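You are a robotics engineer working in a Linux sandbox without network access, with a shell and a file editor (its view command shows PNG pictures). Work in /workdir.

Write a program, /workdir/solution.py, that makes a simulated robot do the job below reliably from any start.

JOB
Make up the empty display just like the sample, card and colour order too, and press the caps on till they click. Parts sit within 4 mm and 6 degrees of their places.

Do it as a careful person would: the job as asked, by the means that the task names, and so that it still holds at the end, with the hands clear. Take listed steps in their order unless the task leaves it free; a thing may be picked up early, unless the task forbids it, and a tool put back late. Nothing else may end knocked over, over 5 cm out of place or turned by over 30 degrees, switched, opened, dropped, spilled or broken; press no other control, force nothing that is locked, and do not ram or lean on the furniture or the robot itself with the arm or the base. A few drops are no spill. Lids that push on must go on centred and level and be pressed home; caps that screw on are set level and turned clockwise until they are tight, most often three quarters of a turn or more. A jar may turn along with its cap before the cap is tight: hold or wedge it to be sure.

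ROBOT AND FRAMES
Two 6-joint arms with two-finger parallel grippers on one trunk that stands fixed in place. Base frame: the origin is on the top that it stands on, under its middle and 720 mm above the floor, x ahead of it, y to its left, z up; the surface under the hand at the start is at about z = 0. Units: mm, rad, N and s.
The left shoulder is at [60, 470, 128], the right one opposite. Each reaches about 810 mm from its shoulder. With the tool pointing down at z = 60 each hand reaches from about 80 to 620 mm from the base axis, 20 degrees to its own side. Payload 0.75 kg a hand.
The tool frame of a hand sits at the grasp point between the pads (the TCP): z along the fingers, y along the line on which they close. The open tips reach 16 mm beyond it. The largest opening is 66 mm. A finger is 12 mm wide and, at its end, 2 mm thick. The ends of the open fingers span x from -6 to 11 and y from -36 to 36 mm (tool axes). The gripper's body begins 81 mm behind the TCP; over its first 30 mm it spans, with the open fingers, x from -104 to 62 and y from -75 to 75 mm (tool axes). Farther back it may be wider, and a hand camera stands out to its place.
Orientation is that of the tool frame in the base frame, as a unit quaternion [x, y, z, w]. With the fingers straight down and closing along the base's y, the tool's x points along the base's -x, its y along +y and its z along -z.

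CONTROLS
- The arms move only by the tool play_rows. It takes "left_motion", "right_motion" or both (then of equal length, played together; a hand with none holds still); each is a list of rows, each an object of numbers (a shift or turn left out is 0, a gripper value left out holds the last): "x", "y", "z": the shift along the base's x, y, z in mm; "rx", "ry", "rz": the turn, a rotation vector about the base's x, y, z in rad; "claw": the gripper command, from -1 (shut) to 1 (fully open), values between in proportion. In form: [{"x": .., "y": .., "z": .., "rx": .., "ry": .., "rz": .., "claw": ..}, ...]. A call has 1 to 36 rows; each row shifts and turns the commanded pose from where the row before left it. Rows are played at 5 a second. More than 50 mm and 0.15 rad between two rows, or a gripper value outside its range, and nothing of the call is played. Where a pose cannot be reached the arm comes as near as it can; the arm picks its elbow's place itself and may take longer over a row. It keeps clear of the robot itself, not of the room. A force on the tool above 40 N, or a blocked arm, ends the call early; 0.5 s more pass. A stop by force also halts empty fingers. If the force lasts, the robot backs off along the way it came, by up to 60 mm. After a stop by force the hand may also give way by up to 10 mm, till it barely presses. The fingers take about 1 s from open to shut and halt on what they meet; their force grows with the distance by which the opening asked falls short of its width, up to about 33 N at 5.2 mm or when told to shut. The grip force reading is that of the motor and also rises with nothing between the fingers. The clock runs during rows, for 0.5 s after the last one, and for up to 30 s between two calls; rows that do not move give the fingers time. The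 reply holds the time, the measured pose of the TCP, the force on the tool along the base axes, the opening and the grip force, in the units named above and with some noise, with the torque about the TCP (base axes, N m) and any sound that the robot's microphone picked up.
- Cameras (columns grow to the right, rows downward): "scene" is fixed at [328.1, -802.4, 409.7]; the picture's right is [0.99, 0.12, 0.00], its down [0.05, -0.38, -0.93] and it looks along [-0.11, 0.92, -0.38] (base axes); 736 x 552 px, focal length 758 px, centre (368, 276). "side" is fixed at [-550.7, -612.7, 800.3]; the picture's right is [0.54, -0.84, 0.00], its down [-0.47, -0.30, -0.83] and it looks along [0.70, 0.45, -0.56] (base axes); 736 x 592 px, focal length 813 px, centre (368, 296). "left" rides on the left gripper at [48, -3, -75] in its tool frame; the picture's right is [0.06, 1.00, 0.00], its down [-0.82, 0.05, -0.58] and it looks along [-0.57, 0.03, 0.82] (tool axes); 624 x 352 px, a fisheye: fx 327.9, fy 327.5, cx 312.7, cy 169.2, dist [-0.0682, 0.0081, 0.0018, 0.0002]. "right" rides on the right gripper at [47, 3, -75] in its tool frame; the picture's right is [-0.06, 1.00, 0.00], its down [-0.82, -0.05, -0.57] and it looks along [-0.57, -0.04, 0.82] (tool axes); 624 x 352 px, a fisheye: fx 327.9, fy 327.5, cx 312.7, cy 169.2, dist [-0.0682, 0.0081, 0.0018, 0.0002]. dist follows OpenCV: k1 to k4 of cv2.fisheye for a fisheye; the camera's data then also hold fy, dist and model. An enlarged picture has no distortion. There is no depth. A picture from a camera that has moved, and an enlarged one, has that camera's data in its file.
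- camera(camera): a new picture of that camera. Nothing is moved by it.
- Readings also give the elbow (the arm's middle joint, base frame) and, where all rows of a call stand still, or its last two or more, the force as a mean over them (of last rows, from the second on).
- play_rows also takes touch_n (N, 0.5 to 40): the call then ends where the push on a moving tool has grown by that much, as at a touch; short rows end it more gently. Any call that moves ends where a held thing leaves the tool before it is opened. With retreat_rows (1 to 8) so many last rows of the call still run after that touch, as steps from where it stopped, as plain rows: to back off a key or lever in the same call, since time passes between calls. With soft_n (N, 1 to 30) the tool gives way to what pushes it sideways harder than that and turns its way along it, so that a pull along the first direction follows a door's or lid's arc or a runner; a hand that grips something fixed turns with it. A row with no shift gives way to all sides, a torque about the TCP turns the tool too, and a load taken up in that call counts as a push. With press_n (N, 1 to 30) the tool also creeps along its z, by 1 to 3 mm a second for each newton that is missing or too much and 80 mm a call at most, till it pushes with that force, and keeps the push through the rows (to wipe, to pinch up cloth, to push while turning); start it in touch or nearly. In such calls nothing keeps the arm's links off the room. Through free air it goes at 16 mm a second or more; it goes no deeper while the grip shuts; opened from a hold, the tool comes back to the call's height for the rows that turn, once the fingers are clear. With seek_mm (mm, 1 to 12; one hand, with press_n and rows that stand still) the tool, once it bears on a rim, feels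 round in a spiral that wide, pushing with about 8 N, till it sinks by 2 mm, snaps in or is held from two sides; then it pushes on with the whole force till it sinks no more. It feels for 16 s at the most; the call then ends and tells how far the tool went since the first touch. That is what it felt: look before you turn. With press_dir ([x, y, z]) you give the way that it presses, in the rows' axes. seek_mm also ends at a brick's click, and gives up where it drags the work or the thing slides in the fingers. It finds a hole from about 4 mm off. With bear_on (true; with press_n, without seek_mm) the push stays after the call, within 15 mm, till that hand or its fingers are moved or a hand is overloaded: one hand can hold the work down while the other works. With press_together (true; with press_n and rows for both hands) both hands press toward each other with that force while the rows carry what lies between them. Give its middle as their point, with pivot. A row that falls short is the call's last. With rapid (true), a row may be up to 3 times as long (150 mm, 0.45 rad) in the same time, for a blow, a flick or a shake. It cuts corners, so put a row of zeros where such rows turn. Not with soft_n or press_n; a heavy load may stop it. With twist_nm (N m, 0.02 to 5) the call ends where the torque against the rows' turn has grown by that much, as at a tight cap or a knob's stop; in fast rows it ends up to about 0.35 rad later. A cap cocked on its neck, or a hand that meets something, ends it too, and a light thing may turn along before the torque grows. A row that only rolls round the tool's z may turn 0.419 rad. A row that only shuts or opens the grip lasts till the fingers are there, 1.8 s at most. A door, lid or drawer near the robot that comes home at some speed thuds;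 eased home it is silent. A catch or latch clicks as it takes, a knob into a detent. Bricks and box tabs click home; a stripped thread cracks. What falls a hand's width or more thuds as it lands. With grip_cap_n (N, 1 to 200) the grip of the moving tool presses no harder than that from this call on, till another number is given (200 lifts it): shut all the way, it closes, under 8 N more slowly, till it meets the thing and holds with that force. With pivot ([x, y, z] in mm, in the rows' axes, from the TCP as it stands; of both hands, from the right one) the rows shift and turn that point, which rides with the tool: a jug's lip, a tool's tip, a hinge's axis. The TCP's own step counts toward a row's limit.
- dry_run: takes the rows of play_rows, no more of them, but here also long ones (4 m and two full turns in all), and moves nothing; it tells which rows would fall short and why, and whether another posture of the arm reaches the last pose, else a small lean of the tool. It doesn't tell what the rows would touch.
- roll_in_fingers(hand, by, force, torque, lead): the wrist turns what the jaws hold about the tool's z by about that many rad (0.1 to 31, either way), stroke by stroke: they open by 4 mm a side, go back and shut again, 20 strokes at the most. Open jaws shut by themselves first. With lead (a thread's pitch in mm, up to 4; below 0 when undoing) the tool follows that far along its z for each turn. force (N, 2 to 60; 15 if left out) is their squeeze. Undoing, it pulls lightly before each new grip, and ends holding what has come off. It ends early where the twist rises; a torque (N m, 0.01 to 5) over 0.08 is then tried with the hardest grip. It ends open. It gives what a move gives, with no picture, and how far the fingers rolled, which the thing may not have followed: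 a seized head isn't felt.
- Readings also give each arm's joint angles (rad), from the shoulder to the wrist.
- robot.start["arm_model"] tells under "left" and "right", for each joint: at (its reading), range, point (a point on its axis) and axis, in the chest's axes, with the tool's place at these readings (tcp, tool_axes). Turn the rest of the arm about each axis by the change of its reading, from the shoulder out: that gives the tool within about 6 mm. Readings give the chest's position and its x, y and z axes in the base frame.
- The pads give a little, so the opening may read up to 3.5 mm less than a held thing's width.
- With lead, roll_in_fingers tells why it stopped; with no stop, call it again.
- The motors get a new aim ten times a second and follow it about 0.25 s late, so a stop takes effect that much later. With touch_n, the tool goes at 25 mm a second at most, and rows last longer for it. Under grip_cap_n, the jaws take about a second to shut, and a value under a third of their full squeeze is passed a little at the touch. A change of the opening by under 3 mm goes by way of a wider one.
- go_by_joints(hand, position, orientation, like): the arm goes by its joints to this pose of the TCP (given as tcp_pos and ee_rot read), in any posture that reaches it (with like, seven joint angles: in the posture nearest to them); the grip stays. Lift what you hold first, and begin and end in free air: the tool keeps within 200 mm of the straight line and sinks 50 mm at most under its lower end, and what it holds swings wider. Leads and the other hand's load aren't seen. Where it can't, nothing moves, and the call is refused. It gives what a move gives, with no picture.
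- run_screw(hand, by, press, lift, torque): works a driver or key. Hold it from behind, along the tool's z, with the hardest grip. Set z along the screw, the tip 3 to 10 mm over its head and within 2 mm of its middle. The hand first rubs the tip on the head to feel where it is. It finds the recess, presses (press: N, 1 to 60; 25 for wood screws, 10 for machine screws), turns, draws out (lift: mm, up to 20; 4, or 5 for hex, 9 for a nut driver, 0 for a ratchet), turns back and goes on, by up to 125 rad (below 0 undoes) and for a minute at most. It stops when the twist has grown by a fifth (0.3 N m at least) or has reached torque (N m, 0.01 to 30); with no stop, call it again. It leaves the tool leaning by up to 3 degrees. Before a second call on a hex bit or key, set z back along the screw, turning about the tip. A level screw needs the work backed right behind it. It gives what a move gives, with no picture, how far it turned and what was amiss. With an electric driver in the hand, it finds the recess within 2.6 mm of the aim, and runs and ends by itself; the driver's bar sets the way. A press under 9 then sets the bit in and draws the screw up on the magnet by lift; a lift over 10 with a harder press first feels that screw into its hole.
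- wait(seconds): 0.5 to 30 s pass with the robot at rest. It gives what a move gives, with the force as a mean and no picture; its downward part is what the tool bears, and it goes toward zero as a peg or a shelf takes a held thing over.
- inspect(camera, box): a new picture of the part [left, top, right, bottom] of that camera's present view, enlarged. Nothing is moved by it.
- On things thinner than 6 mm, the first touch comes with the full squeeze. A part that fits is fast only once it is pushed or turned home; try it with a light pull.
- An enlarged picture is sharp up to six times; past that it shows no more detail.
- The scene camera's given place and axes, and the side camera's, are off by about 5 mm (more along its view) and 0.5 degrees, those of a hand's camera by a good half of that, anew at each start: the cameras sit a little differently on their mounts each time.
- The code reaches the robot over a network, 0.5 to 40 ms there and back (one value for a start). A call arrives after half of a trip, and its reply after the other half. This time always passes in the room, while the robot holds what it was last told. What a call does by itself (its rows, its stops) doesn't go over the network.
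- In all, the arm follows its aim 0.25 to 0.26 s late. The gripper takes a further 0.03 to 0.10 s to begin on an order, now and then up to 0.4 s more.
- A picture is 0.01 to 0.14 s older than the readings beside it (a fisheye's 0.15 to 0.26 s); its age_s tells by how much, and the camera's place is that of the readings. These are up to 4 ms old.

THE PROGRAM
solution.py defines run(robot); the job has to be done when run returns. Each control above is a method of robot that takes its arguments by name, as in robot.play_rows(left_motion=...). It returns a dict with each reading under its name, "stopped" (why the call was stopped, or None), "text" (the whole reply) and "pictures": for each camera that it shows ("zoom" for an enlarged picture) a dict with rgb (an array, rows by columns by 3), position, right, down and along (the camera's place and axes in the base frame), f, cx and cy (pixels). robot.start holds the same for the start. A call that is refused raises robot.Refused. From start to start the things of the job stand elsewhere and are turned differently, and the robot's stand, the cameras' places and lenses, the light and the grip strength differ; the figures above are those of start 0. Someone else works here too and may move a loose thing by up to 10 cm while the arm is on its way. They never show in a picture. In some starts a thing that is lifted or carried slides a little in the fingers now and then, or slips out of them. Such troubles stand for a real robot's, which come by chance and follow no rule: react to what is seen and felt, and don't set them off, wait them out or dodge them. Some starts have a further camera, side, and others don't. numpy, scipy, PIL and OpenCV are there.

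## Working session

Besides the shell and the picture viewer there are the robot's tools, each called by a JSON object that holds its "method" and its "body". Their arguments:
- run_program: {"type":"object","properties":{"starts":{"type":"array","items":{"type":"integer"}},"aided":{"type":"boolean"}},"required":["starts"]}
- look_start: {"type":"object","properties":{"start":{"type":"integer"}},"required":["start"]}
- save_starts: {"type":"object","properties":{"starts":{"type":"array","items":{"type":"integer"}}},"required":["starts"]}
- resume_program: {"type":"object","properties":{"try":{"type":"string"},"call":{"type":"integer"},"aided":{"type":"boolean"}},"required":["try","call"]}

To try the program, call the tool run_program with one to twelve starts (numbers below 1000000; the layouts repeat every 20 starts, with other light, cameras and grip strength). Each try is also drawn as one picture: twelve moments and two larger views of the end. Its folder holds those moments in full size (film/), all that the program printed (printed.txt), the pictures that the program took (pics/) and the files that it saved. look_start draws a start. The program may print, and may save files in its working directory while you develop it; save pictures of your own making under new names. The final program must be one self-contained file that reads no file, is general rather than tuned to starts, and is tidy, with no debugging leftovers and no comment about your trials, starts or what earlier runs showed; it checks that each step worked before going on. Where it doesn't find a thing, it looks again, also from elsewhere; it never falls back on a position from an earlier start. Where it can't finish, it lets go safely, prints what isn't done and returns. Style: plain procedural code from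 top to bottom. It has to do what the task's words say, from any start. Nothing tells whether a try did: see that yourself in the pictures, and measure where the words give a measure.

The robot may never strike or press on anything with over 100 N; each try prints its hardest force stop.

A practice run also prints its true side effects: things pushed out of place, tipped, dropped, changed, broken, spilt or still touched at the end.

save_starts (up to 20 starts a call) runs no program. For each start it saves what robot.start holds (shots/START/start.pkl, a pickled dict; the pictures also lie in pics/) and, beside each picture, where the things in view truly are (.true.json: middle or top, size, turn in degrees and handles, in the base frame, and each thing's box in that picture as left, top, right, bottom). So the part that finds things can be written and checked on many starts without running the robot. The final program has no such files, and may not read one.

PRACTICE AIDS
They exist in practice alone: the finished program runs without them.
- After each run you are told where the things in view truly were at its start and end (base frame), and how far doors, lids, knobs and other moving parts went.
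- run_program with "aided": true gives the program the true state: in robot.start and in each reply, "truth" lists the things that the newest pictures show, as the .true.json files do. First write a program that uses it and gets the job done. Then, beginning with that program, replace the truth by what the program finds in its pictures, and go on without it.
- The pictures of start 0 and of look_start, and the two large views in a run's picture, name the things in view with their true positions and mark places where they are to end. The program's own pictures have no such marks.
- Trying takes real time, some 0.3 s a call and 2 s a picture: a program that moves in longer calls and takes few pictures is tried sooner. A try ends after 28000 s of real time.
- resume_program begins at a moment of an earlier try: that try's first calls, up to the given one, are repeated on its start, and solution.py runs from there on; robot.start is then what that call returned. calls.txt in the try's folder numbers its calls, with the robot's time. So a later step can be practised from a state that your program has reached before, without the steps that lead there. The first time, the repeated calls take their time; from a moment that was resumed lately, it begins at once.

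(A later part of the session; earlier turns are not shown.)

```bash
cd /workdir && ls && wc -l src/*.py solution.py
```

```text
__pycache__
an1.py
build.py
cal1.py
cal2.py
cal3.py
dev.py
ed.py
exp
geo.py
kin.py
lib0.py
m1.py
m2.py
mont.py
pics
plot.py
runs
shots
snap.py
solution.py
src
src_015
src_old1
start0
surv.py
t1.py
t10.py
t11.py
t12.py
t13.py
t14.py
t15.py
t16.py
t2.py
t3.py
t4.py
t5.py
t6.py
t7.py
t8.py
t9.py
truth.py
v
vis.py
   149 src/a_geo.py
   158 src/b_shapes.py
   211 src/c_vision.py
   135 src/d_find.py
   129 src/e_room.py
   199 src/f_move.py
   120 src/g_survey.py
   127 src/h_plan.py
   276 src/i_work.py
    71 src/j_recover.py
    58 src/y_run.py
    62 src/z_dev.py
  1695 solution.py
  3390 total
```

```bash
cd /workdir && cat src/a_geo.py src/b_shapes.py
```

```text
"""Make up the empty display like the sample: tubes, cones, caps and the header card.

Both hand cameras survey the table, which also calibrates the arms. Each part is then
measured from close by before it is picked, in the fingers, and after it is placed.
Lengths are in mm, angles in rad; a pose is a 4 x 4 matrix.
"""
from contextlib import suppress

import cv2
import numpy as np
from scipy.optimize import least_squares, linear_sum_assignment
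from scipy.spatial.transform import Rotation

HANDS = ('left', 'right')
SIDE = {'left': 1, 'right': -1}
arms = {}
things = {}
job = {}


class Trouble(Exception):
    """A step did not work."""


# ---------------------------------------------------------------- poses and kinematics

UPPER_ARM, FOREARM, HAND = np.array([59.55, 0, 300]), 300., 199.7
JOINT_LOW = np.array([-3.05, -1.81, .04, -3.05, -1.83, -3.05])
JOINT_HIGH = np.array([3.05, 1.22, 3.1, 3.05, 2.19, 3.05])


def other(hand):
    return HANDS[hand == 'left']


def unit(v):
    return v / (np.linalg.norm(v, axis=-1, keepdims=True) + 1e-12)


def pose(R=np.eye(3), p=(0, 0, 0)):
    T = np.zeros(np.broadcast_shapes(np.shape(R)[:-2], np.shape(p)[:-1]) + (4, 4))
    T[..., :3, :3], T[..., :3, 3], T[..., 3, 3] = R, p, 1
    return T


def shift(x=0., y=0., z=0.):
    return pose(p=np.stack(np.broadcast_arrays(x, y, z), -1))


def turn(axis, angle):
    i, j = ('xyz'.index(axis) + np.array([1, 2])) % 3
    T = pose(p=np.zeros(np.shape(angle) + (3,)))
    T[..., i, i] = T[..., j, j] = np.cos(angle)
    T[..., j, i], T[..., i, j] = np.sin(angle), -np.sin(angle)
    return T


def flat(x, y, yaw, z=0.):
    return shift(x, y, z) @ turn('z', yaw)


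def yaw_of(T):
    return np.arctan2(T[..., 1, 0], T[..., 0, 0])


def levelled(T):
    return flat(T[0, 3], T[1, 3], yaw_of(T), T[2, 3])


def inv(T):
    R = np.swapaxes(T[..., :3, :3], -1, -2)
    return pose(R, -(R @ T[..., :3, 3:])[..., 0])


def apply(T, X):
    return np.asarray(X, float) @ np.swapaxes(T[..., :3, :3], -1, -2) + (T[:3, 3] if T.ndim == 2 else T[..., None, :3, 3])


def twist(v):
    v = np.array(v, float)
    return pose(Rotation.from_rotvec(v[..., 3:]).as_matrix(), v[..., :3])


def untwist(T):
    return np.concatenate([T[..., :3, 3], Rotation.from_matrix(T[..., :3, :3]).as_rotvec()], -1)


def shoulder(hand):
    return np.array([60., 470. * SIDE[hand], 128.])


def links(hand, q):
    """Poses of the elbow, the wrist and the tool at these joint angles."""
    q = np.moveaxis(q, -1, 0)
    elbow = pose(p=shoulder(hand)) @ turn('z', q[0]) @ turn('y', q[1]) @ pose(p=UPPER_ARM)
    wrist = elbow @ turn('y', q[2]) @ shift(z=FOREARM)
    return elbow, wrist, wrist @ turn('z', q[3]) @ turn('y', q[4]) @ turn('z', q[5]) @ shift(z=HAND)


def joints(hand, T):
    """Joint angles for a tool pose; out of reach the elbow comes out straight."""
    w = T[..., :3, 3] - T[..., :3, 2] * HAND - shoulder(hand)
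    upper, crook = np.linalg.norm(UPPER_ARM), np.arctan2(UPPER_ARM[0], UPPER_ARM[2])
    bend = np.arccos(np.clip((np.sum(w * w, -1) - upper ** 2 - FOREARM ** 2) / (2 * upper * FOREARM), -1, 1))
    waist = np.arctan2(w[..., 1], w[..., 0])
    lift = (np.arctan2(np.hypot(w[..., 0], w[..., 1]), w[..., 2]) - crook
            - np.arctan2(FOREARM * np.sin(bend), upper + FOREARM * np.cos(bend)))
    M = turn('y', -(lift + bend + crook)) @ turn('z', -waist) @ T
    return np.stack([waist, lift, bend + crook, np.arctan2(M[..., 1, 2], M[..., 0, 2]),
                     np.arccos(np.clip(M[..., 2, 2], -1, 1)), np.arctan2(M[..., 2, 1], -M[..., 2, 0])], -1)


def mirrored(hand, q):
    """The left arm's posture that mirrors one of the right arm's; its readings count the same way."""
    return np.array(q) * [-SIDE[hand], 1, 1, -SIDE[hand], 1, -SIDE[hand]]


def tool_motion(hand, q):
    """How the tool shifts and turns with each joint: 6 joints x 6."""
    T, moved = links(hand, q)[2], links(hand, q + 1e-5 * np.eye(6))[2]
    return np.c_[moved[:, :3, 3] - T[:3, 3], untwist(moved @ inv(T))[:, 3:]] / 1e-5


def fused(hand, q, T):
    """Joint angles that agree both with coarse joint readings and with a reading of the tool's pose."""
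    read, weights = links(hand, q)[2], 1 / np.repeat([.12, .0014], 3)
    miss = np.r_[T[:3, 3] - read[:3, 3], untwist(T @ inv(read))[3:]] * weights
    J = tool_motion(hand, q) * weights
    return q + np.linalg.solve(J @ J.T + np.eye(6) / .0007 ** 2, J @ miss)


def true_tool(hand, q=None, errors=None):
    """Where the tool truly is when the joints read q."""
    q = arms[hand]['q'] if q is None else q
    errors = arms[hand]['errors'] if errors is None else errors
    return pose(p=errors[6:9]) @ links(hand, q + errors[:6])[2]


def true_camera(hand, q=None, errors=None):
    errors = arms[hand]['errors'] if errors is None else errors
    return true_tool(hand, q, errors) @ arms[hand]['mount'] @ twist(errors[9:])


def joints_for(hand, T):
    """What the joints must read for the tool to be truly at T."""
    errors = arms[hand]['errors']
    return joints(hand, pose(p=-errors[6:9]) @ T) - errors[:6]


# ---------------------------------------------------------------- the things of the job

# A tint is the way the colour changes across an edge from the outside in.
ANY, WARM, DARK, MILKY = (0, 0, 0), (.7, 0, -.7), (-.6, -.6, -.5), (0, .2, 1)
TINTS = {'brown': WARM, 'pink': (.7, -.7, .1), 'white': (.4, .5, .75), 'green': (-.7, .7, -.1)}
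HOLES = [(x, -16.) for x in (-69., -23., 23., 69.)]
SLOT_Y, BLOCK_TOP = 28., 34.
RACK_PLACES = [(-25., 25.), (-25., -25.), (25., 25.), (25., -25.)]
TUBE_LENGTH, CONE_LENGTH, CAP_HEIGHT, CARD_HEIGHT = 94., 84., 16., 145.


def box(length, width, z0, z1, tint, y=0.):
    """A solid; like a rod it is also kept as a hull, the points x with normals @ x <= limits."""
    mid, half = np.array([0, y, (z0 + z1) / 2]), np.array([length, width, z1 - z0]) / 2
    normals = np.r_[np.eye(3), -np.eye(3)]
    return dict(form='box', mid=mid, half=half, tint=tint, clear=False, hull=(normals, normals @ mid + np.tile(half, 2)))


def rod(z, r, tint, at=(0., 0.), clear=False):
    """A round, upright solid with the radii r at the heights z."""
    angles = np.arange(12) * np.pi / 6
    around = np.c_[np.cos(angles), np.sin(angles)]
    hull = np.r_[np.c_[around, 0 * angles], [[0, 0, 1], [0, 0, -1]]], np.r_[around @ at + np.max(r), z[-1], -z[0]]
    return dict(form='rod', at=np.array(at), z=np.array(z, float), r=r * np.ones(len(z)), tint=tint, clear=clear, hull=hull)


def disc(z, r, tint, at=(0., 0.)):
    return dict(form='disc', at=np.array(at), z=z, r=r, tint=tint)


def patch(mid, u, v, tint):
    """A flat rectangle with half sides u and v that is seen from the side of u x v."""
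    return dict(form='patch', mid=np.array(mid, float), u=np.array(u, float), v=np.array(v, float), tint=tint)


SHAPES = {
    'block': [box(200, 85, 2.3, BLOCK_TOP, WARM), patch((0, SLOT_Y, BLOCK_TOP), (60.7, 0, 0), (0, 1.7, 0), DARK)]
             + [disc(BLOCK_TOP, 11.2, DARK, at) for at in HOLES],
    'sample': [box(200, 85, 1, BLOCK_TOP, WARM), box(120, 2, BLOCK_TOP, 153, ANY, SLOT_Y)]
              + [rod((BLOCK_TOP, 87), 11, None, at) for at in HOLES] + [rod((87, 103), 13, ANY, at) for at in HOLES],
    'tube rack': [box(95, 95, .8, 30, ANY)] + [disc(30, 11.7, ANY, at) for at in RACK_PLACES],
    'cone rack': [box(90, 90, .4, 28, WARM)],
    'holder': [box(140, 50, 1, 24, WARM)],
    'card': [dict(box(120, 2, 0, CARD_HEIGHT, ANY), hull=box(122, 6, 0, CARD_HEIGHT, ANY)['hull'])],
    'tube': [rod((0, 2, TUBE_LENGTH), (8.6, 10.8, 10.8), MILKY, clear=True), disc(TUBE_LENGTH, 8.65, ANY), disc(4, 8.4, MILKY)],
    'cone': [rod((0, CONE_LENGTH), (3, 6), ANY)],
    'cap': [rod((0, CAP_HEIGHT), 13, ANY)],
}
SIZES = {'block': 120, 'sample': 175, 'tube rack': 80, 'cone rack': 75, 'holder': 85, 'card': 165, 'tube': 100, 'cone': 90, 'cap': 25}


def shapes_of(kind, colour=None):
    """The shapes of a thing; the outline of a cone or cap takes its colour."""
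    return [dict(SHAPES[kind][0], tint=TINTS[colour])] if colour else SHAPES[kind]


def new_thing(name, kind, T, on=None, colour=None):
    return dict(name=name, kind=kind, shapes=shapes_of(kind, colour), T=T, on=on, colour=colour)


def add_thing(name, kind, T, on=None, colour=None):
    things[name] = new_thing(name, kind, T, on, colour)
    return things[name]


def place_thing(name, T):
    """Give a thing a new pose and take along what stands in or on it."""
    change = T @ inv(things[name]['T'])
    for rider in things.values():
        if rider['on'] == name:
            place_thing(rider['name'], change @ rider['T'])
    things[name]['T'] = pose(Rotation.from_matrix(T[:3, :3]).as_matrix(), T[:3, 3])


def family(name):
    """A thing and all that stands in or on it."""
    return [name] + [member for rider in things.values() if rider['on'] == name for member in family(rider['name'])]


def root_of(name):
    """The thing on the table that carries this one."""
    return root_of(things[name]['on']) if things[name]['on'] else name


def line(a, b, inward, tint, gap):
    length = np.linalg.norm(b - a)
    rows = np.tile([*a, *(b - a) / length, *inward, *tint], (max(2, int(length / gap)), 1))
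    rows[:, :3] += (b - a) * ((np.arange(len(rows)) + .5) / len(rows))[:, None]
    return rows


def ring(at, z, r, tint, gap):
    rows = np.tile([*at, z, 0., 0, 0, 0, 0, 0, *tint], (int(min(max(9 * r / gap, 12), 60)), 1))
    angles = np.arange(len(rows)) * 2 * np.pi / len(rows)
    out = np.array([np.cos(angles), np.sin(angles)]).T
    rows[:, :2] += r * out
    rows[:, 3:5], rows[:, 6:8] = out[:, ::-1] * [-1, 1], -out
    return rows


def outline(shape, eye, gap):
    """Samples of a shape's edges as seen from eye: rows of point, tangent, inward direction and tint."""
    rows, tint, form = [np.zeros((0, 12))], shape['tint'], shape['form']
    if tint is None:
        return rows[0]
    if form == 'box':
        e, half, axes = eye - shape['mid'], shape['half'], np.eye(3)
        for k in np.flatnonzero(half > 3):
            i, j = (k + 1) % 3, (k + 2) % 3
            for a, b in ((1, 1), (1, -1), (-1, 1), (-1, -1)):
                faces = int(a * e[i] > half[i]) + int(b * e[j] > half[j])
                if faces == 1 or faces == 2 and half.min() > 3:
                    mid, along = shape['mid'] + half * (a * axes[i] + b * axes[j]), half[k] * axes[k]
                    rows.append(line(mid - along, mid + along, -a * axes[i] - b * axes[j], tint if faces == 1 else ANY, gap))
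    elif form == 'line':
        rows.append(line(*shape['ends'], shape['inward'], tint, gap))
    elif form == 'disc' and eye[2] > shape['z']:
        rows.append(ring(shape['at'], shape['z'], shape['r'], tint, gap))
    elif form == 'patch' and np.cross(shape['u'], shape['v']) @ (eye - shape['mid']) > 0:
        mid, u, v = shape['mid'], shape['u'], shape['v']
        for a, b in ((u, v), (u, -v), (v, u), (v, -u)):
            rows.append(line(mid + b - a, mid + b + a, -unit(b), tint, gap))
    elif form == 'rod':
        z, r, at = shape['z'], shape['r'], shape['at']
        e = eye[:2] - at
        # Each stretch faces the eye where the cosine of the angle round the axis is above its graze.
        graze = (r[:-1] + np.diff(r) * (eye[2] - z[:-1]) / np.diff(z)) / (np.linalg.norm(e) + 1e-9)
        for k in np.flatnonzero((abs(graze) < 1) & (np.diff(z) > 5)):
            for angle in np.arctan2(e[1], e[0]) + np.arccos(graze[k]) * np.array([-1, 1]):
                out = np.array([np.cos(angle), np.sin(angle), 0])
                rows.append(line(out * r[k] + np.r_[at, z[k]], out * r[k + 1] + np.r_[at, z[k + 1]], -out, tint, gap))
        graze = np.r_[-2 if eye[2] < z[0] else 2, graze, -2 if eye[2] > z[-1] else 2]
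        for k in range(len(z)):
            rim = ring(at, z[k], r[k], tint, gap)
            below, above = -rim[:, 6:8] @ unit(e) > graze[k:k + 2, None]
            rim[below == above, 9:] = 0
            rows.append(rim[(below != above) | (below & (k in (0, len(z) - 1)))])
    return np.vstack(rows)


def finger_hull(side, opening):
    normals = np.array([[0, -side, 0], [0, side, .42], [0, side, 0], [1, 0, .47], [-1, 0, .47],
                        [1, 0, 0], [-1, 0, 0], [0, 0, 1], [0, 0, -1]], float)
    return normals, np.array([-opening / 2, opening / 2 + 9.5, opening / 2 + 24, 16, 11, 30, 30, 17, 65])


def blocked(eye, X, hull, margin):
    """Which lines of sight from eye to the points X pass through a hull."""
    normals, limits = hull
    rate = normals @ (X - eye).T + 1e-12
    t = (limits + margin - normals @ eye)[:, None] / rate
    return np.where(rate < 0, t, 0).max(0) < np.where(rate > 0, t, 1).min(0, initial=1)


def solids(thing):
    return [s for s in thing['shapes'] if 'hull' in s]
```

```bash
cd /workdir && cat src/c_vision.py src/d_find.py
```

```text
# ---------------------------------------------------------------- fitting shapes to pictures

WIDE = (80, 0, 544, 352)


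def camera_pose(picture):
    axes = np.array([picture['right'], picture['down'], picture['along']], float).T
    return pose(Rotation.from_matrix(axes).as_matrix(), picture['position'])


def make_view(hand, picture):
    """A hand camera's picture with the calibrated camera pose and the grippers that may show in it."""
    q = fused(hand, arms[hand]['q'], camera_pose(picture) @ inv(arms[hand]['stated mount']))
    return dict(hand=hand, q=q, C=true_camera(hand, q), img=picture['rgb'].astype(np.float32), gradients={}, f=picture['f'],
                centre=np.array([picture['cx'], picture['cy']]), opening=arms[hand]['opening'], robot=rest_of_robot(hand))


def project(view, Y):
    return Y[..., :2] / np.maximum(Y[..., 2:], 1e-3) * view['f'] + view['centre']


def sample(img, uv):
    grid = (uv - .5).astype(np.float32).reshape(len(uv), -1, 2)
    return cv2.remap(img, grid, None, cv2.INTER_LINEAR, borderMode=cv2.BORDER_REPLICATE).reshape(uv.shape[:-1] + (3,))


def in_sight(view, X, skip=None, margin=1.5, through_tubes=True):
    """Which points lie in the picture, hidden neither by the camera's own fingers nor by a thing."""
    eye, mount = view['C'][:3, 3], arms[view['hand']]['mount']
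    Y = apply(inv(view['C']), X)
    uv = project(view, Y)
    seen = (Y[:, 2] > 10) & np.all((uv > 5) & (uv < np.array(view['img'].shape[1::-1]) - 5), 1)
    for side in (-1, 1):
        seen[seen] = ~blocked(mount[:3, 3], apply(mount, Y[seen]), finger_hull(side, view['opening']), margin)
    rays = unit(X - eye)
    for thing in things.values():
        to_foot = thing['T'][:3, 3] - eye
        near = seen & (to_foot @ to_foot - (rays @ to_foot) ** 2 < SIZES[thing['kind']] ** 2)
        if thing['name'] != skip and near.any():
            back = inv(thing['T'])
            for shape in solids(thing):
                if not (shape['clear'] and through_tubes):
                    seen[near] &= ~blocked(apply(back, eye), apply(back, X[near]), shape['hull'], margin / 2)
    return seen


def past_robot(view, X):
    """Which points neither the trunk nor the other arm hides."""
    (centres, radii), eye = view['robot'], view['C'][:3, 3]
    rays = X - eye
    reach = ((centres - eye) @ rays.T / np.sum(rays ** 2, 1)).clip(0, 1)
    return np.all(np.linalg.norm(eye + reach[..., None] * rays - centres[:, None], axis=2) > radii[:, None], 0)


def edges(view, thing, T, gap_px):
    """The visible edge samples of a thing at the pose T, in its own frame."""
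    eye = apply(inv(T), view['C'][:3, 3])
    gap = max(.8, gap_px * np.linalg.norm(eye - [0, 0, 25]) / view['f'])
    parts = [outline(shape, eye, gap) for shape in thing['shapes']]
    E, owner = np.vstack(parts), np.repeat(np.arange(len(parts)), [len(part) for part in parts])
    seen = in_sight(view, apply(T, E[:, :3]), thing['name']) & past_robot(view, apply(T, E[:, :3]))
    for k, shape in enumerate(thing['shapes']):
        if k and 'hull' in shape:
            seen &= (owner == k) | ~blocked(eye, E[:, :3], shape['hull'], .5)
    return E[seen]


def in_picture(view, T, E):
    """Places, inward normals and tangents of edge samples in the picture."""
    M = inv(view['C']) @ T
    Y = apply(M, E[:, :3])
    uv = project(view, Y)
    tangent = unit(project(view, Y + .05 * E[:, 3:6] @ M[:3, :3].T) - uv)
    normal = tangent[:, ::-1] * [1, -1]
    inward = project(view, Y + .05 * E[:, 6:9] @ M[:3, :3].T) - uv
    return uv, normal * np.where(np.sum(inward * normal, 1) < 0, -1, 1)[:, None], tangent


def picture_motion(view, T, E, frame):
    """How edge samples move in the picture with a small twist about the frame: samples x 2 x 6."""
    X = apply(inv(frame) @ T, E[:, :3])
    M = inv(view['C']) @ frame
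    Y = apply(M, X)
    G = view['f'] / Y[:, 2, None, None] * (M[:2, :3] - (Y[:, :2] / Y[:, 2:])[:, :, None] * M[2, :3])
    return np.concatenate([G, np.cross(X[:, None], G)], -1)


def nearest_edges(view, T, E, reach):
    """For each sample the best edge point along its normal, the normal and a weight."""
    uv, normal, tangent = in_picture(view, T, E)
    steps = np.arange(-reach - 1.5, reach + 1.6, .5)
    strip = uv[:, None, None] + steps[:, None, None] * normal[:, None, None] + np.array([-1.5, 0, 1.5])[:, None] * tangent[:, None, None]
    colours = sample(view['img'], strip).mean(2)
    change, steps = colours[:, 4:] - colours[:, :-4], steps[2:-2]
    size = np.linalg.norm(change, axis=2)
    right_way = np.einsum('nsc,nc->ns', change, E[:, 9:]) > -.03 * size
    peak = (size[:, 1:-1] >= size[:, :-2]) & (size[:, 1:-1] > size[:, 2:]) & right_way[:, 1:-1]
    score = peak * np.sqrt(size[:, 1:-1]) * np.exp(-.5 * (steps[1:-1] / reach) ** 2)
    k = score.argmax(1) + 1
    a, b, c = (size[np.arange(len(E)), k + d] for d in (-1, 0, 1))
    offset = steps[k] + .25 * np.clip((a - c) / (a - 2 * b + c - 1e-6), -1, 1)
    return uv + offset[:, None] * normal, normal, np.clip((b - 6) / 30, 0, 1) * (score.max(1) > 0)


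def gradients(view, step):
    """The picture's colour gradients on a grid of this step."""
    if step not in view['gradients']:
        small = cv2.GaussianBlur(cv2.resize(view['img'], None, fx=1 / step, fy=1 / step, interpolation=cv2.INTER_AREA), (0, 0), .9)
        both = np.array([cv2.Sobel(small, cv2.CV_32F, *d).transpose(2, 0, 1) / 4 for d in ((1, 0), (0, 1))], np.float16)
        view['gradients'][step] = np.pad(both, ((0, 0), (0, 0), (17, 17), (17, 17)))
    return view['gradients'][step]


def edge_maps(view, T, E, step):
    """Around each sample, on a grid of 33 x 33 steps, how much the picture looks like its edge."""
    uv, normal, _ = in_picture(view, T, E)
    both = gradients(view, step)
    patches = np.array([both[:, :, v + 1:v + 34, u + 1:u + 34] for u, v in (uv / step).astype(int)], np.float32).swapaxes(2, 3).swapaxes(3, 4)
    across = np.einsum('ndvuc,nd->ncuv', patches, normal.astype(np.float32))
    power = np.sum(across ** 2, 1)
    aligned = (power / (np.einsum('ndvuc,ndvuc->nuv', patches, patches) + 1e-3)) ** 2
    return (np.einsum('ncuv,nc->nuv', across, E[:, 9:].astype(np.float32)) >= 0) * aligned ** 2 * power / (power + 40)


def rough_fit(thing, views, T, frame, spread):
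    """The pose near T at which the outline meets the most edges, by a random search."""
    maps, motions = [], []
    for view in views:
        E = edges(view, thing, T, 8)
        E = E[::len(E) * len(views) // 200 + 1]
        if len(E) > 3:
            motion = picture_motion(view, T, E, frame) * spread
            step = 1.5 ** max(0, round(np.log(np.sqrt(np.mean(np.sum(motion ** 2, 2))) / 6) / np.log(1.5)))
            maps.append(edge_maps(view, T, E, step))
            motions.append(motion / step)
    if not maps:
        return T
    maps, motions = np.concatenate(maps), np.concatenate(motions).astype(np.float32)
    random = np.random.default_rng(0)
    guesses = np.zeros((1, 6))
    for width, count in ((1.2, 3000), (.4, 900), (.15, 500), (.06, 300)):
        guesses = np.r_[guesses, guesses[np.arange(count) % len(guesses)] + width * random.normal(size=(count, 6))]
        u, v = ((motions[:, k] @ guesses.T.astype(np.float32) + 16.5).clip(0, 32).astype(np.int32) for k in (0, 1))
        score = maps.take(u * 33 + v + np.arange(len(maps))[:, None] * 33 ** 2).mean(0) - .003 * np.sum(guesses ** 2, 1)
        guesses = guesses[np.argsort(-score)[:30]]
    return frame @ twist(guesses[0] * spread) @ inv(frame) @ T


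def fit(thing, views, spread, frame=None, start=None):
    """Fit a thing's pose to its edges; spread tells how far it may be shifted and turned about the frame.

    Gives the pose, the share of edge samples that were found, their count and the pose's information matrix.
    """
    start = thing['T'] if start is None else start
    frame, spread = start if frame is None else frame, np.array(spread, float)
    T = rough_fit(thing, views, rough_fit(thing, views, start, frame, spread), frame, spread / 4)
    for reach in (5, 3, 2):
        seen = [(view, E, *nearest_edges(view, T, E, reach)) for view in views for E in [edges(view, thing, T, 4)] if len(E)]
        if not seen:
            return dict(T=start, share=0., count=0, information=np.zeros((6, 6)))
        weight = np.concatenate([s[4] for s in seen])
        for scale in reach * np.array([.6, .35, .25, .2]):
            miss = np.concatenate([np.sum((in_picture(view, T, E)[0] - found) * normal, 1) for view, E, found, normal, _ in seen])
            J = np.concatenate([np.einsum('ni,nij->nj', normal, picture_motion(view, T, E, frame)) for view, E, _, normal, _ in seen])
            w = weight / (1 + (miss / scale) ** 2) ** 2 / (3 * scale) ** 2
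            information = J.T @ (J * w[:, None])
            pull = J.T @ (w * miss) + untwist(inv(frame) @ T @ inv(start) @ frame) / spread ** 2
            T = frame @ twist(-np.linalg.solve(information + np.diag(spread ** -2), pull)) @ inv(frame) @ T
    return dict(T=T, share=np.mean((abs(miss) < 1) & (weight > .1)), count=len(miss), information=information)


# ---------------------------------------------------------------- finding things on the table

CELL = 3.


def colour_terms(rgb):
    """Lightness, warmth and greenness, as logarithms."""
    return np.log(rgb + 12.) @ np.array([[1 / 3, 1, -.5], [1 / 3, 0, 1], [1 / 3, -1, -.5]], np.float32)


def table_colour(view):
    if 'table' not in view:
        x, y = np.meshgrid(np.arange(60, 560, 8.), np.arange(-480, 480, 8.))
        X = np.c_[x.ravel(), y.ravel(), 0 * x.ravel()]
        X = X[in_sight(view, X, margin=6)]
        uv = project(view, apply(inv(view['C']), X)) if len(X) > 50 else np.mgrid[10:600:20, 10:300:20].reshape(2, -1).T
        view['table'] = np.median(colour_terms(sample(view['img'], uv)), 0)
    return view['table']


def colours_at(views, X, skip=None):
    """The colours of points against the table's, as the median of the views that show them; nan where none does."""
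    colours = np.full((len(views), len(X), 3), np.inf, np.float32)
    for row, view in zip(colours, views):
        seen = in_sight(view, X, skip, 4)
        if seen.any():
            uv = project(view, apply(inv(view['C']), X[seen]))
            uv = np.pad(uv, ((0, -len(uv) % 100), (0, 0))).reshape(-1, 100, 2)
            row[seen] = colour_terms(sample(view['img'], uv).reshape(-1, 3)[:seen.sum()]) - table_colour(view)
    count = np.isfinite(colours[:, :, 0]).sum(0)
    colours.sort(0)
    middle = (colours[(count - 1) // 2, np.arange(len(X))] + colours[count // 2, np.arange(len(X))]) / 2
    return np.where(count[:, None] > 0, middle, np.nan)


def top_view(views, z, area, skip=None):
    X = np.moveaxis(np.mgrid[area[0]:area[1]:CELL, area[2]:area[3]:CELL, z:z + 1], 0, -1)[:, :, 0].astype(float)
    return X, colours_at(views, X.reshape(-1, 3), skip).reshape(X.shape)


TABLE = (-10, 730, -540, 480)
# For each thing: the height of its top, its length and width there, and the turns that look different.
FOOTPRINTS = {'block': (34, 200, 85, 2 * np.pi), 'sample': (34, 200, 85, 2 * np.pi), 'cone rack': (28, 90, 90, np.pi / 2),
              'tube rack': (30, 95, 95, np.pi / 2), 'holder': (24, 140, 44, np.pi), 'cap': (14, 24, 24, .1)}
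COLOURS = {'brown': (.3, .7, 0), 'pink': (.7, .25, -.5), 'white': (1., 0, 0), 'green': (.3, -.25, .55)}


def likeness(colours, look):
    """From 0 to 1, how much these colours are what is looked for."""
    light, warm, green = np.moveaxis(np.nan_to_num(colours), -1, 0)
    if look in ('tube rack', 'white'):
        light = light - cv2.medianBlur((light * 80 + 100).clip(0, 255).astype(np.uint8), 61) / 80 + 1.25
        score = np.minimum(light / .45, 2 - np.maximum(abs(warm), abs(green)) / .16)
    elif look == 'pink':
        score = -green / .2 - .4
    elif look == 'green':
        score = green / .2 - .4
    else:
        score = np.minimum(warm / .2 - .5, 2 - abs(green) / .14)
    return score.clip(0, 1).astype(np.float32)


def edge_strength(colours, direction):
    """From 0 to 1, how clearly a top view changes along this direction."""
    gx, gy = (np.nan_to_num(np.gradient(colours, axis=k)) for k in (0, 1))
    along, across = (np.sum((gx * a + gy * b) ** 2, -1) for a, b in (direction, (direction[1], -direction[0])))
    return (along / (along + 4 * across + .002)).astype(np.float32)


def likely_places(kind, look, views, area, skip=None):
    """The poses at which a patch of the right colour and size lies on the table, best first."""
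    z, length, width, period = FOOTPRINTS[kind]
    X, colours = top_view(views, z, area, skip)
    like = likeness(colours, look)
    half = int((np.hypot(length, width) / 2 + 14) / CELL)
    grid = np.moveaxis(np.mgrid[-half:half + 1, -half:half + 1], 0, -1) * CELL
    yaws, scores = np.arange(0, min(period, np.pi), np.pi / 24), []
    for yaw in yaws:
        axes = turn('z', yaw)[:2, :2]
        off = abs(grid @ axes) - [length / 2, width / 2]
        inside, around = off.max(-1) < 0, abs(off.max(-1) - 8.5) < 5.5
        terms = [(like, inside / inside.sum() - around / around.sum())]
        for k in (0, 1) if kind == 'tube rack' else ():
            side = (abs(off[..., k]) < CELL) & (off[..., 1 - k] < 0)
            terms.append((edge_strength(colours, axes[:, k]), side / side.sum()))
        scores.append(sum(cv2.filter2D(image, -1, kernel, borderType=cv2.BORDER_CONSTANT) for image, kernel in terms))
    scores, places = np.array(scores), []
    if 'sample' in things:
        scores[:, apply(inv(things['sample']['T']), X)[..., 1] > 60] = 0
    for _ in range(3):
        k, i, j = np.unravel_index(scores.argmax(), scores.shape)
        if scores[k, i, j] > .2:
            places += [flat(*X[i, j, :2], yaws[k] + flip) for flip in np.arange(0, period, np.pi)]
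        scores[:, np.linalg.norm(X - X[i, j], axis=-1) < width] = 0
    return places


def best_views(views, T, skip=None):
    """The few views that show the surroundings of a place best."""
    around = apply(T, [(x, y, 35) for x in (-40, 0, 40) for y in (-30, 0, 30)])
    return sorted(views, key=lambda view: -in_sight(view, around, skip).mean() / np.linalg.norm(view['C'][:3, 3] - T[:3, 3]))[:5]


def find(name, kind, views, area=TABLE, spread=(6, 6, .5, .003, .003, .06), look=None):
    """Search the views for a thing that stands on the table; gives the best fit or None."""
    hidden_by_card = [box(122, 8, 24, 152, None)] if kind == 'holder' else []
    probe = dict(name=name, shapes=shapes_of(kind, look) + hidden_by_card)
    fits = [fit(probe, best_views(views, T, name), spread, start=T) for T in likely_places(kind, look or kind, views, area, name)]
    best = max(fits, key=lambda f: f['share'] * f['count'] / (f['count'] + 40), default=None)
    return best if best and best['share'] > .4 and best['count'] > 20 else None


def sighting(view, name, found):
    """A thing's pose against a camera, with the weights of that measurement."""
    M = inv(view['C']) @ found['T']
    across = np.zeros((6, 6))
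    across[:3, :3] = across[3:, 3:] = M[:3, :3].T
    across[:3, 3:] = -M[:3, :3].T @ np.cross(np.eye(3), M[:3, 3])
    arm = across @ np.diag(np.repeat([.5, .002], 3) ** 2) @ across.T
    covariance = np.linalg.inv(2 * found['information'] + np.diag(np.repeat([50., .2], 3) ** -2)) + arm
    return dict(view=view, name=name, M=M, weights=np.linalg.cholesky(np.linalg.inv(covariance)).T)


def calibrate(sightings, views):
    """Find the joint offsets of both arms and the places of the things that explain the sightings."""
    names = sorted({s['name'] for s in sightings})
    which = np.array([names.index(s['name']) for s in sightings])
    left = np.array([s['view']['hand'] == 'left' for s in sightings])[:, None, None]
    q, back, weights = (np.array(a) for a in zip(*[(s['view']['q'], inv(s['M']), s['weights']) for s in sightings]))
    spread = np.tile(np.repeat([.04, 1.5, 1., .003], [6, 3, 3, 3]), 2)

    def misses(x):
        C = np.where(left, true_camera('left', q, x[:15]), true_camera('right', q, x[15:30]))
        miss = np.einsum('nij,nj->ni', weights, untwist(back @ inv(C) @ flat(*x[30:].reshape(-1, 3)[which].T)))
        return np.r_[(miss / (1 + np.sum(miss ** 2, 1, keepdims=True) / 12) ** .33).ravel(), x[:30] / spread]

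    places = [np.r_[things[n]['T'][:2, 3], yaw_of(things[n]['T'])] for n in names]
    x = np.concatenate([arms[hand]['errors'] for hand in HANDS] + places)
    x = least_squares(misses, x, x_scale=np.r_[spread, np.tile([10, 10, .05], len(names))], max_nfev=60).x
    arms['left']['errors'], arms['right']['errors'] = x[:15], x[15:30]
    for name, place in zip(names, x[30:].reshape(-1, 3)):
        place_thing(name, flat(*place))
    fitting = np.linalg.norm(misses(x)[:-30].reshape(-1, 6), axis=1) < 3
    for view in views:
        view['C'] = true_camera(view['hand'], view['q'])
        view['trusted'] = any(ok and s['view'] is view for s, ok in zip(sightings, fitting))
    log('calibrated', [int(v['trusted']) for v in views], len(sightings), fitting.sum()) #DEV


def first_calibration(views):
    """Calibrate roughly on the empty block, which each picture is searched for by itself."""
    found = [(view, find('block', 'block', [view], spread=(8, 8, 12, .04, .04, .06))) for view in views]
    found = [(view, f) for view, f in found if f and f['share'] > .6 and f['count'] > 70]
    if len(found) < 2:
        return False
    marks = np.array([apply(f['T'], [[100, 0, 0], [-100, 0, 0]]).ravel() for _, f in found])
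    agree = np.linalg.norm(marks[:, None] - marks, axis=2) < 130
    best = np.argmax(agree @ [f['share'] for _, f in found])
    add_thing('block', 'block', found[best][1]['T'])
    calibrate([sighting(view, 'block', f) for (view, f), ok in zip(found, agree[best]) if ok], views)
    return True


def finer_calibration(views, spread):
    sightings = []
    for view in views:
        for name in FOOTPRINTS:
            if name in things:
                found = fit(things[name], [view], spread)
                if found['share'] > .55 and found['count'] > 40:
                    sightings.append(sighting(view, name, found))
    if sightings:
        calibrate(sightings, views)
```

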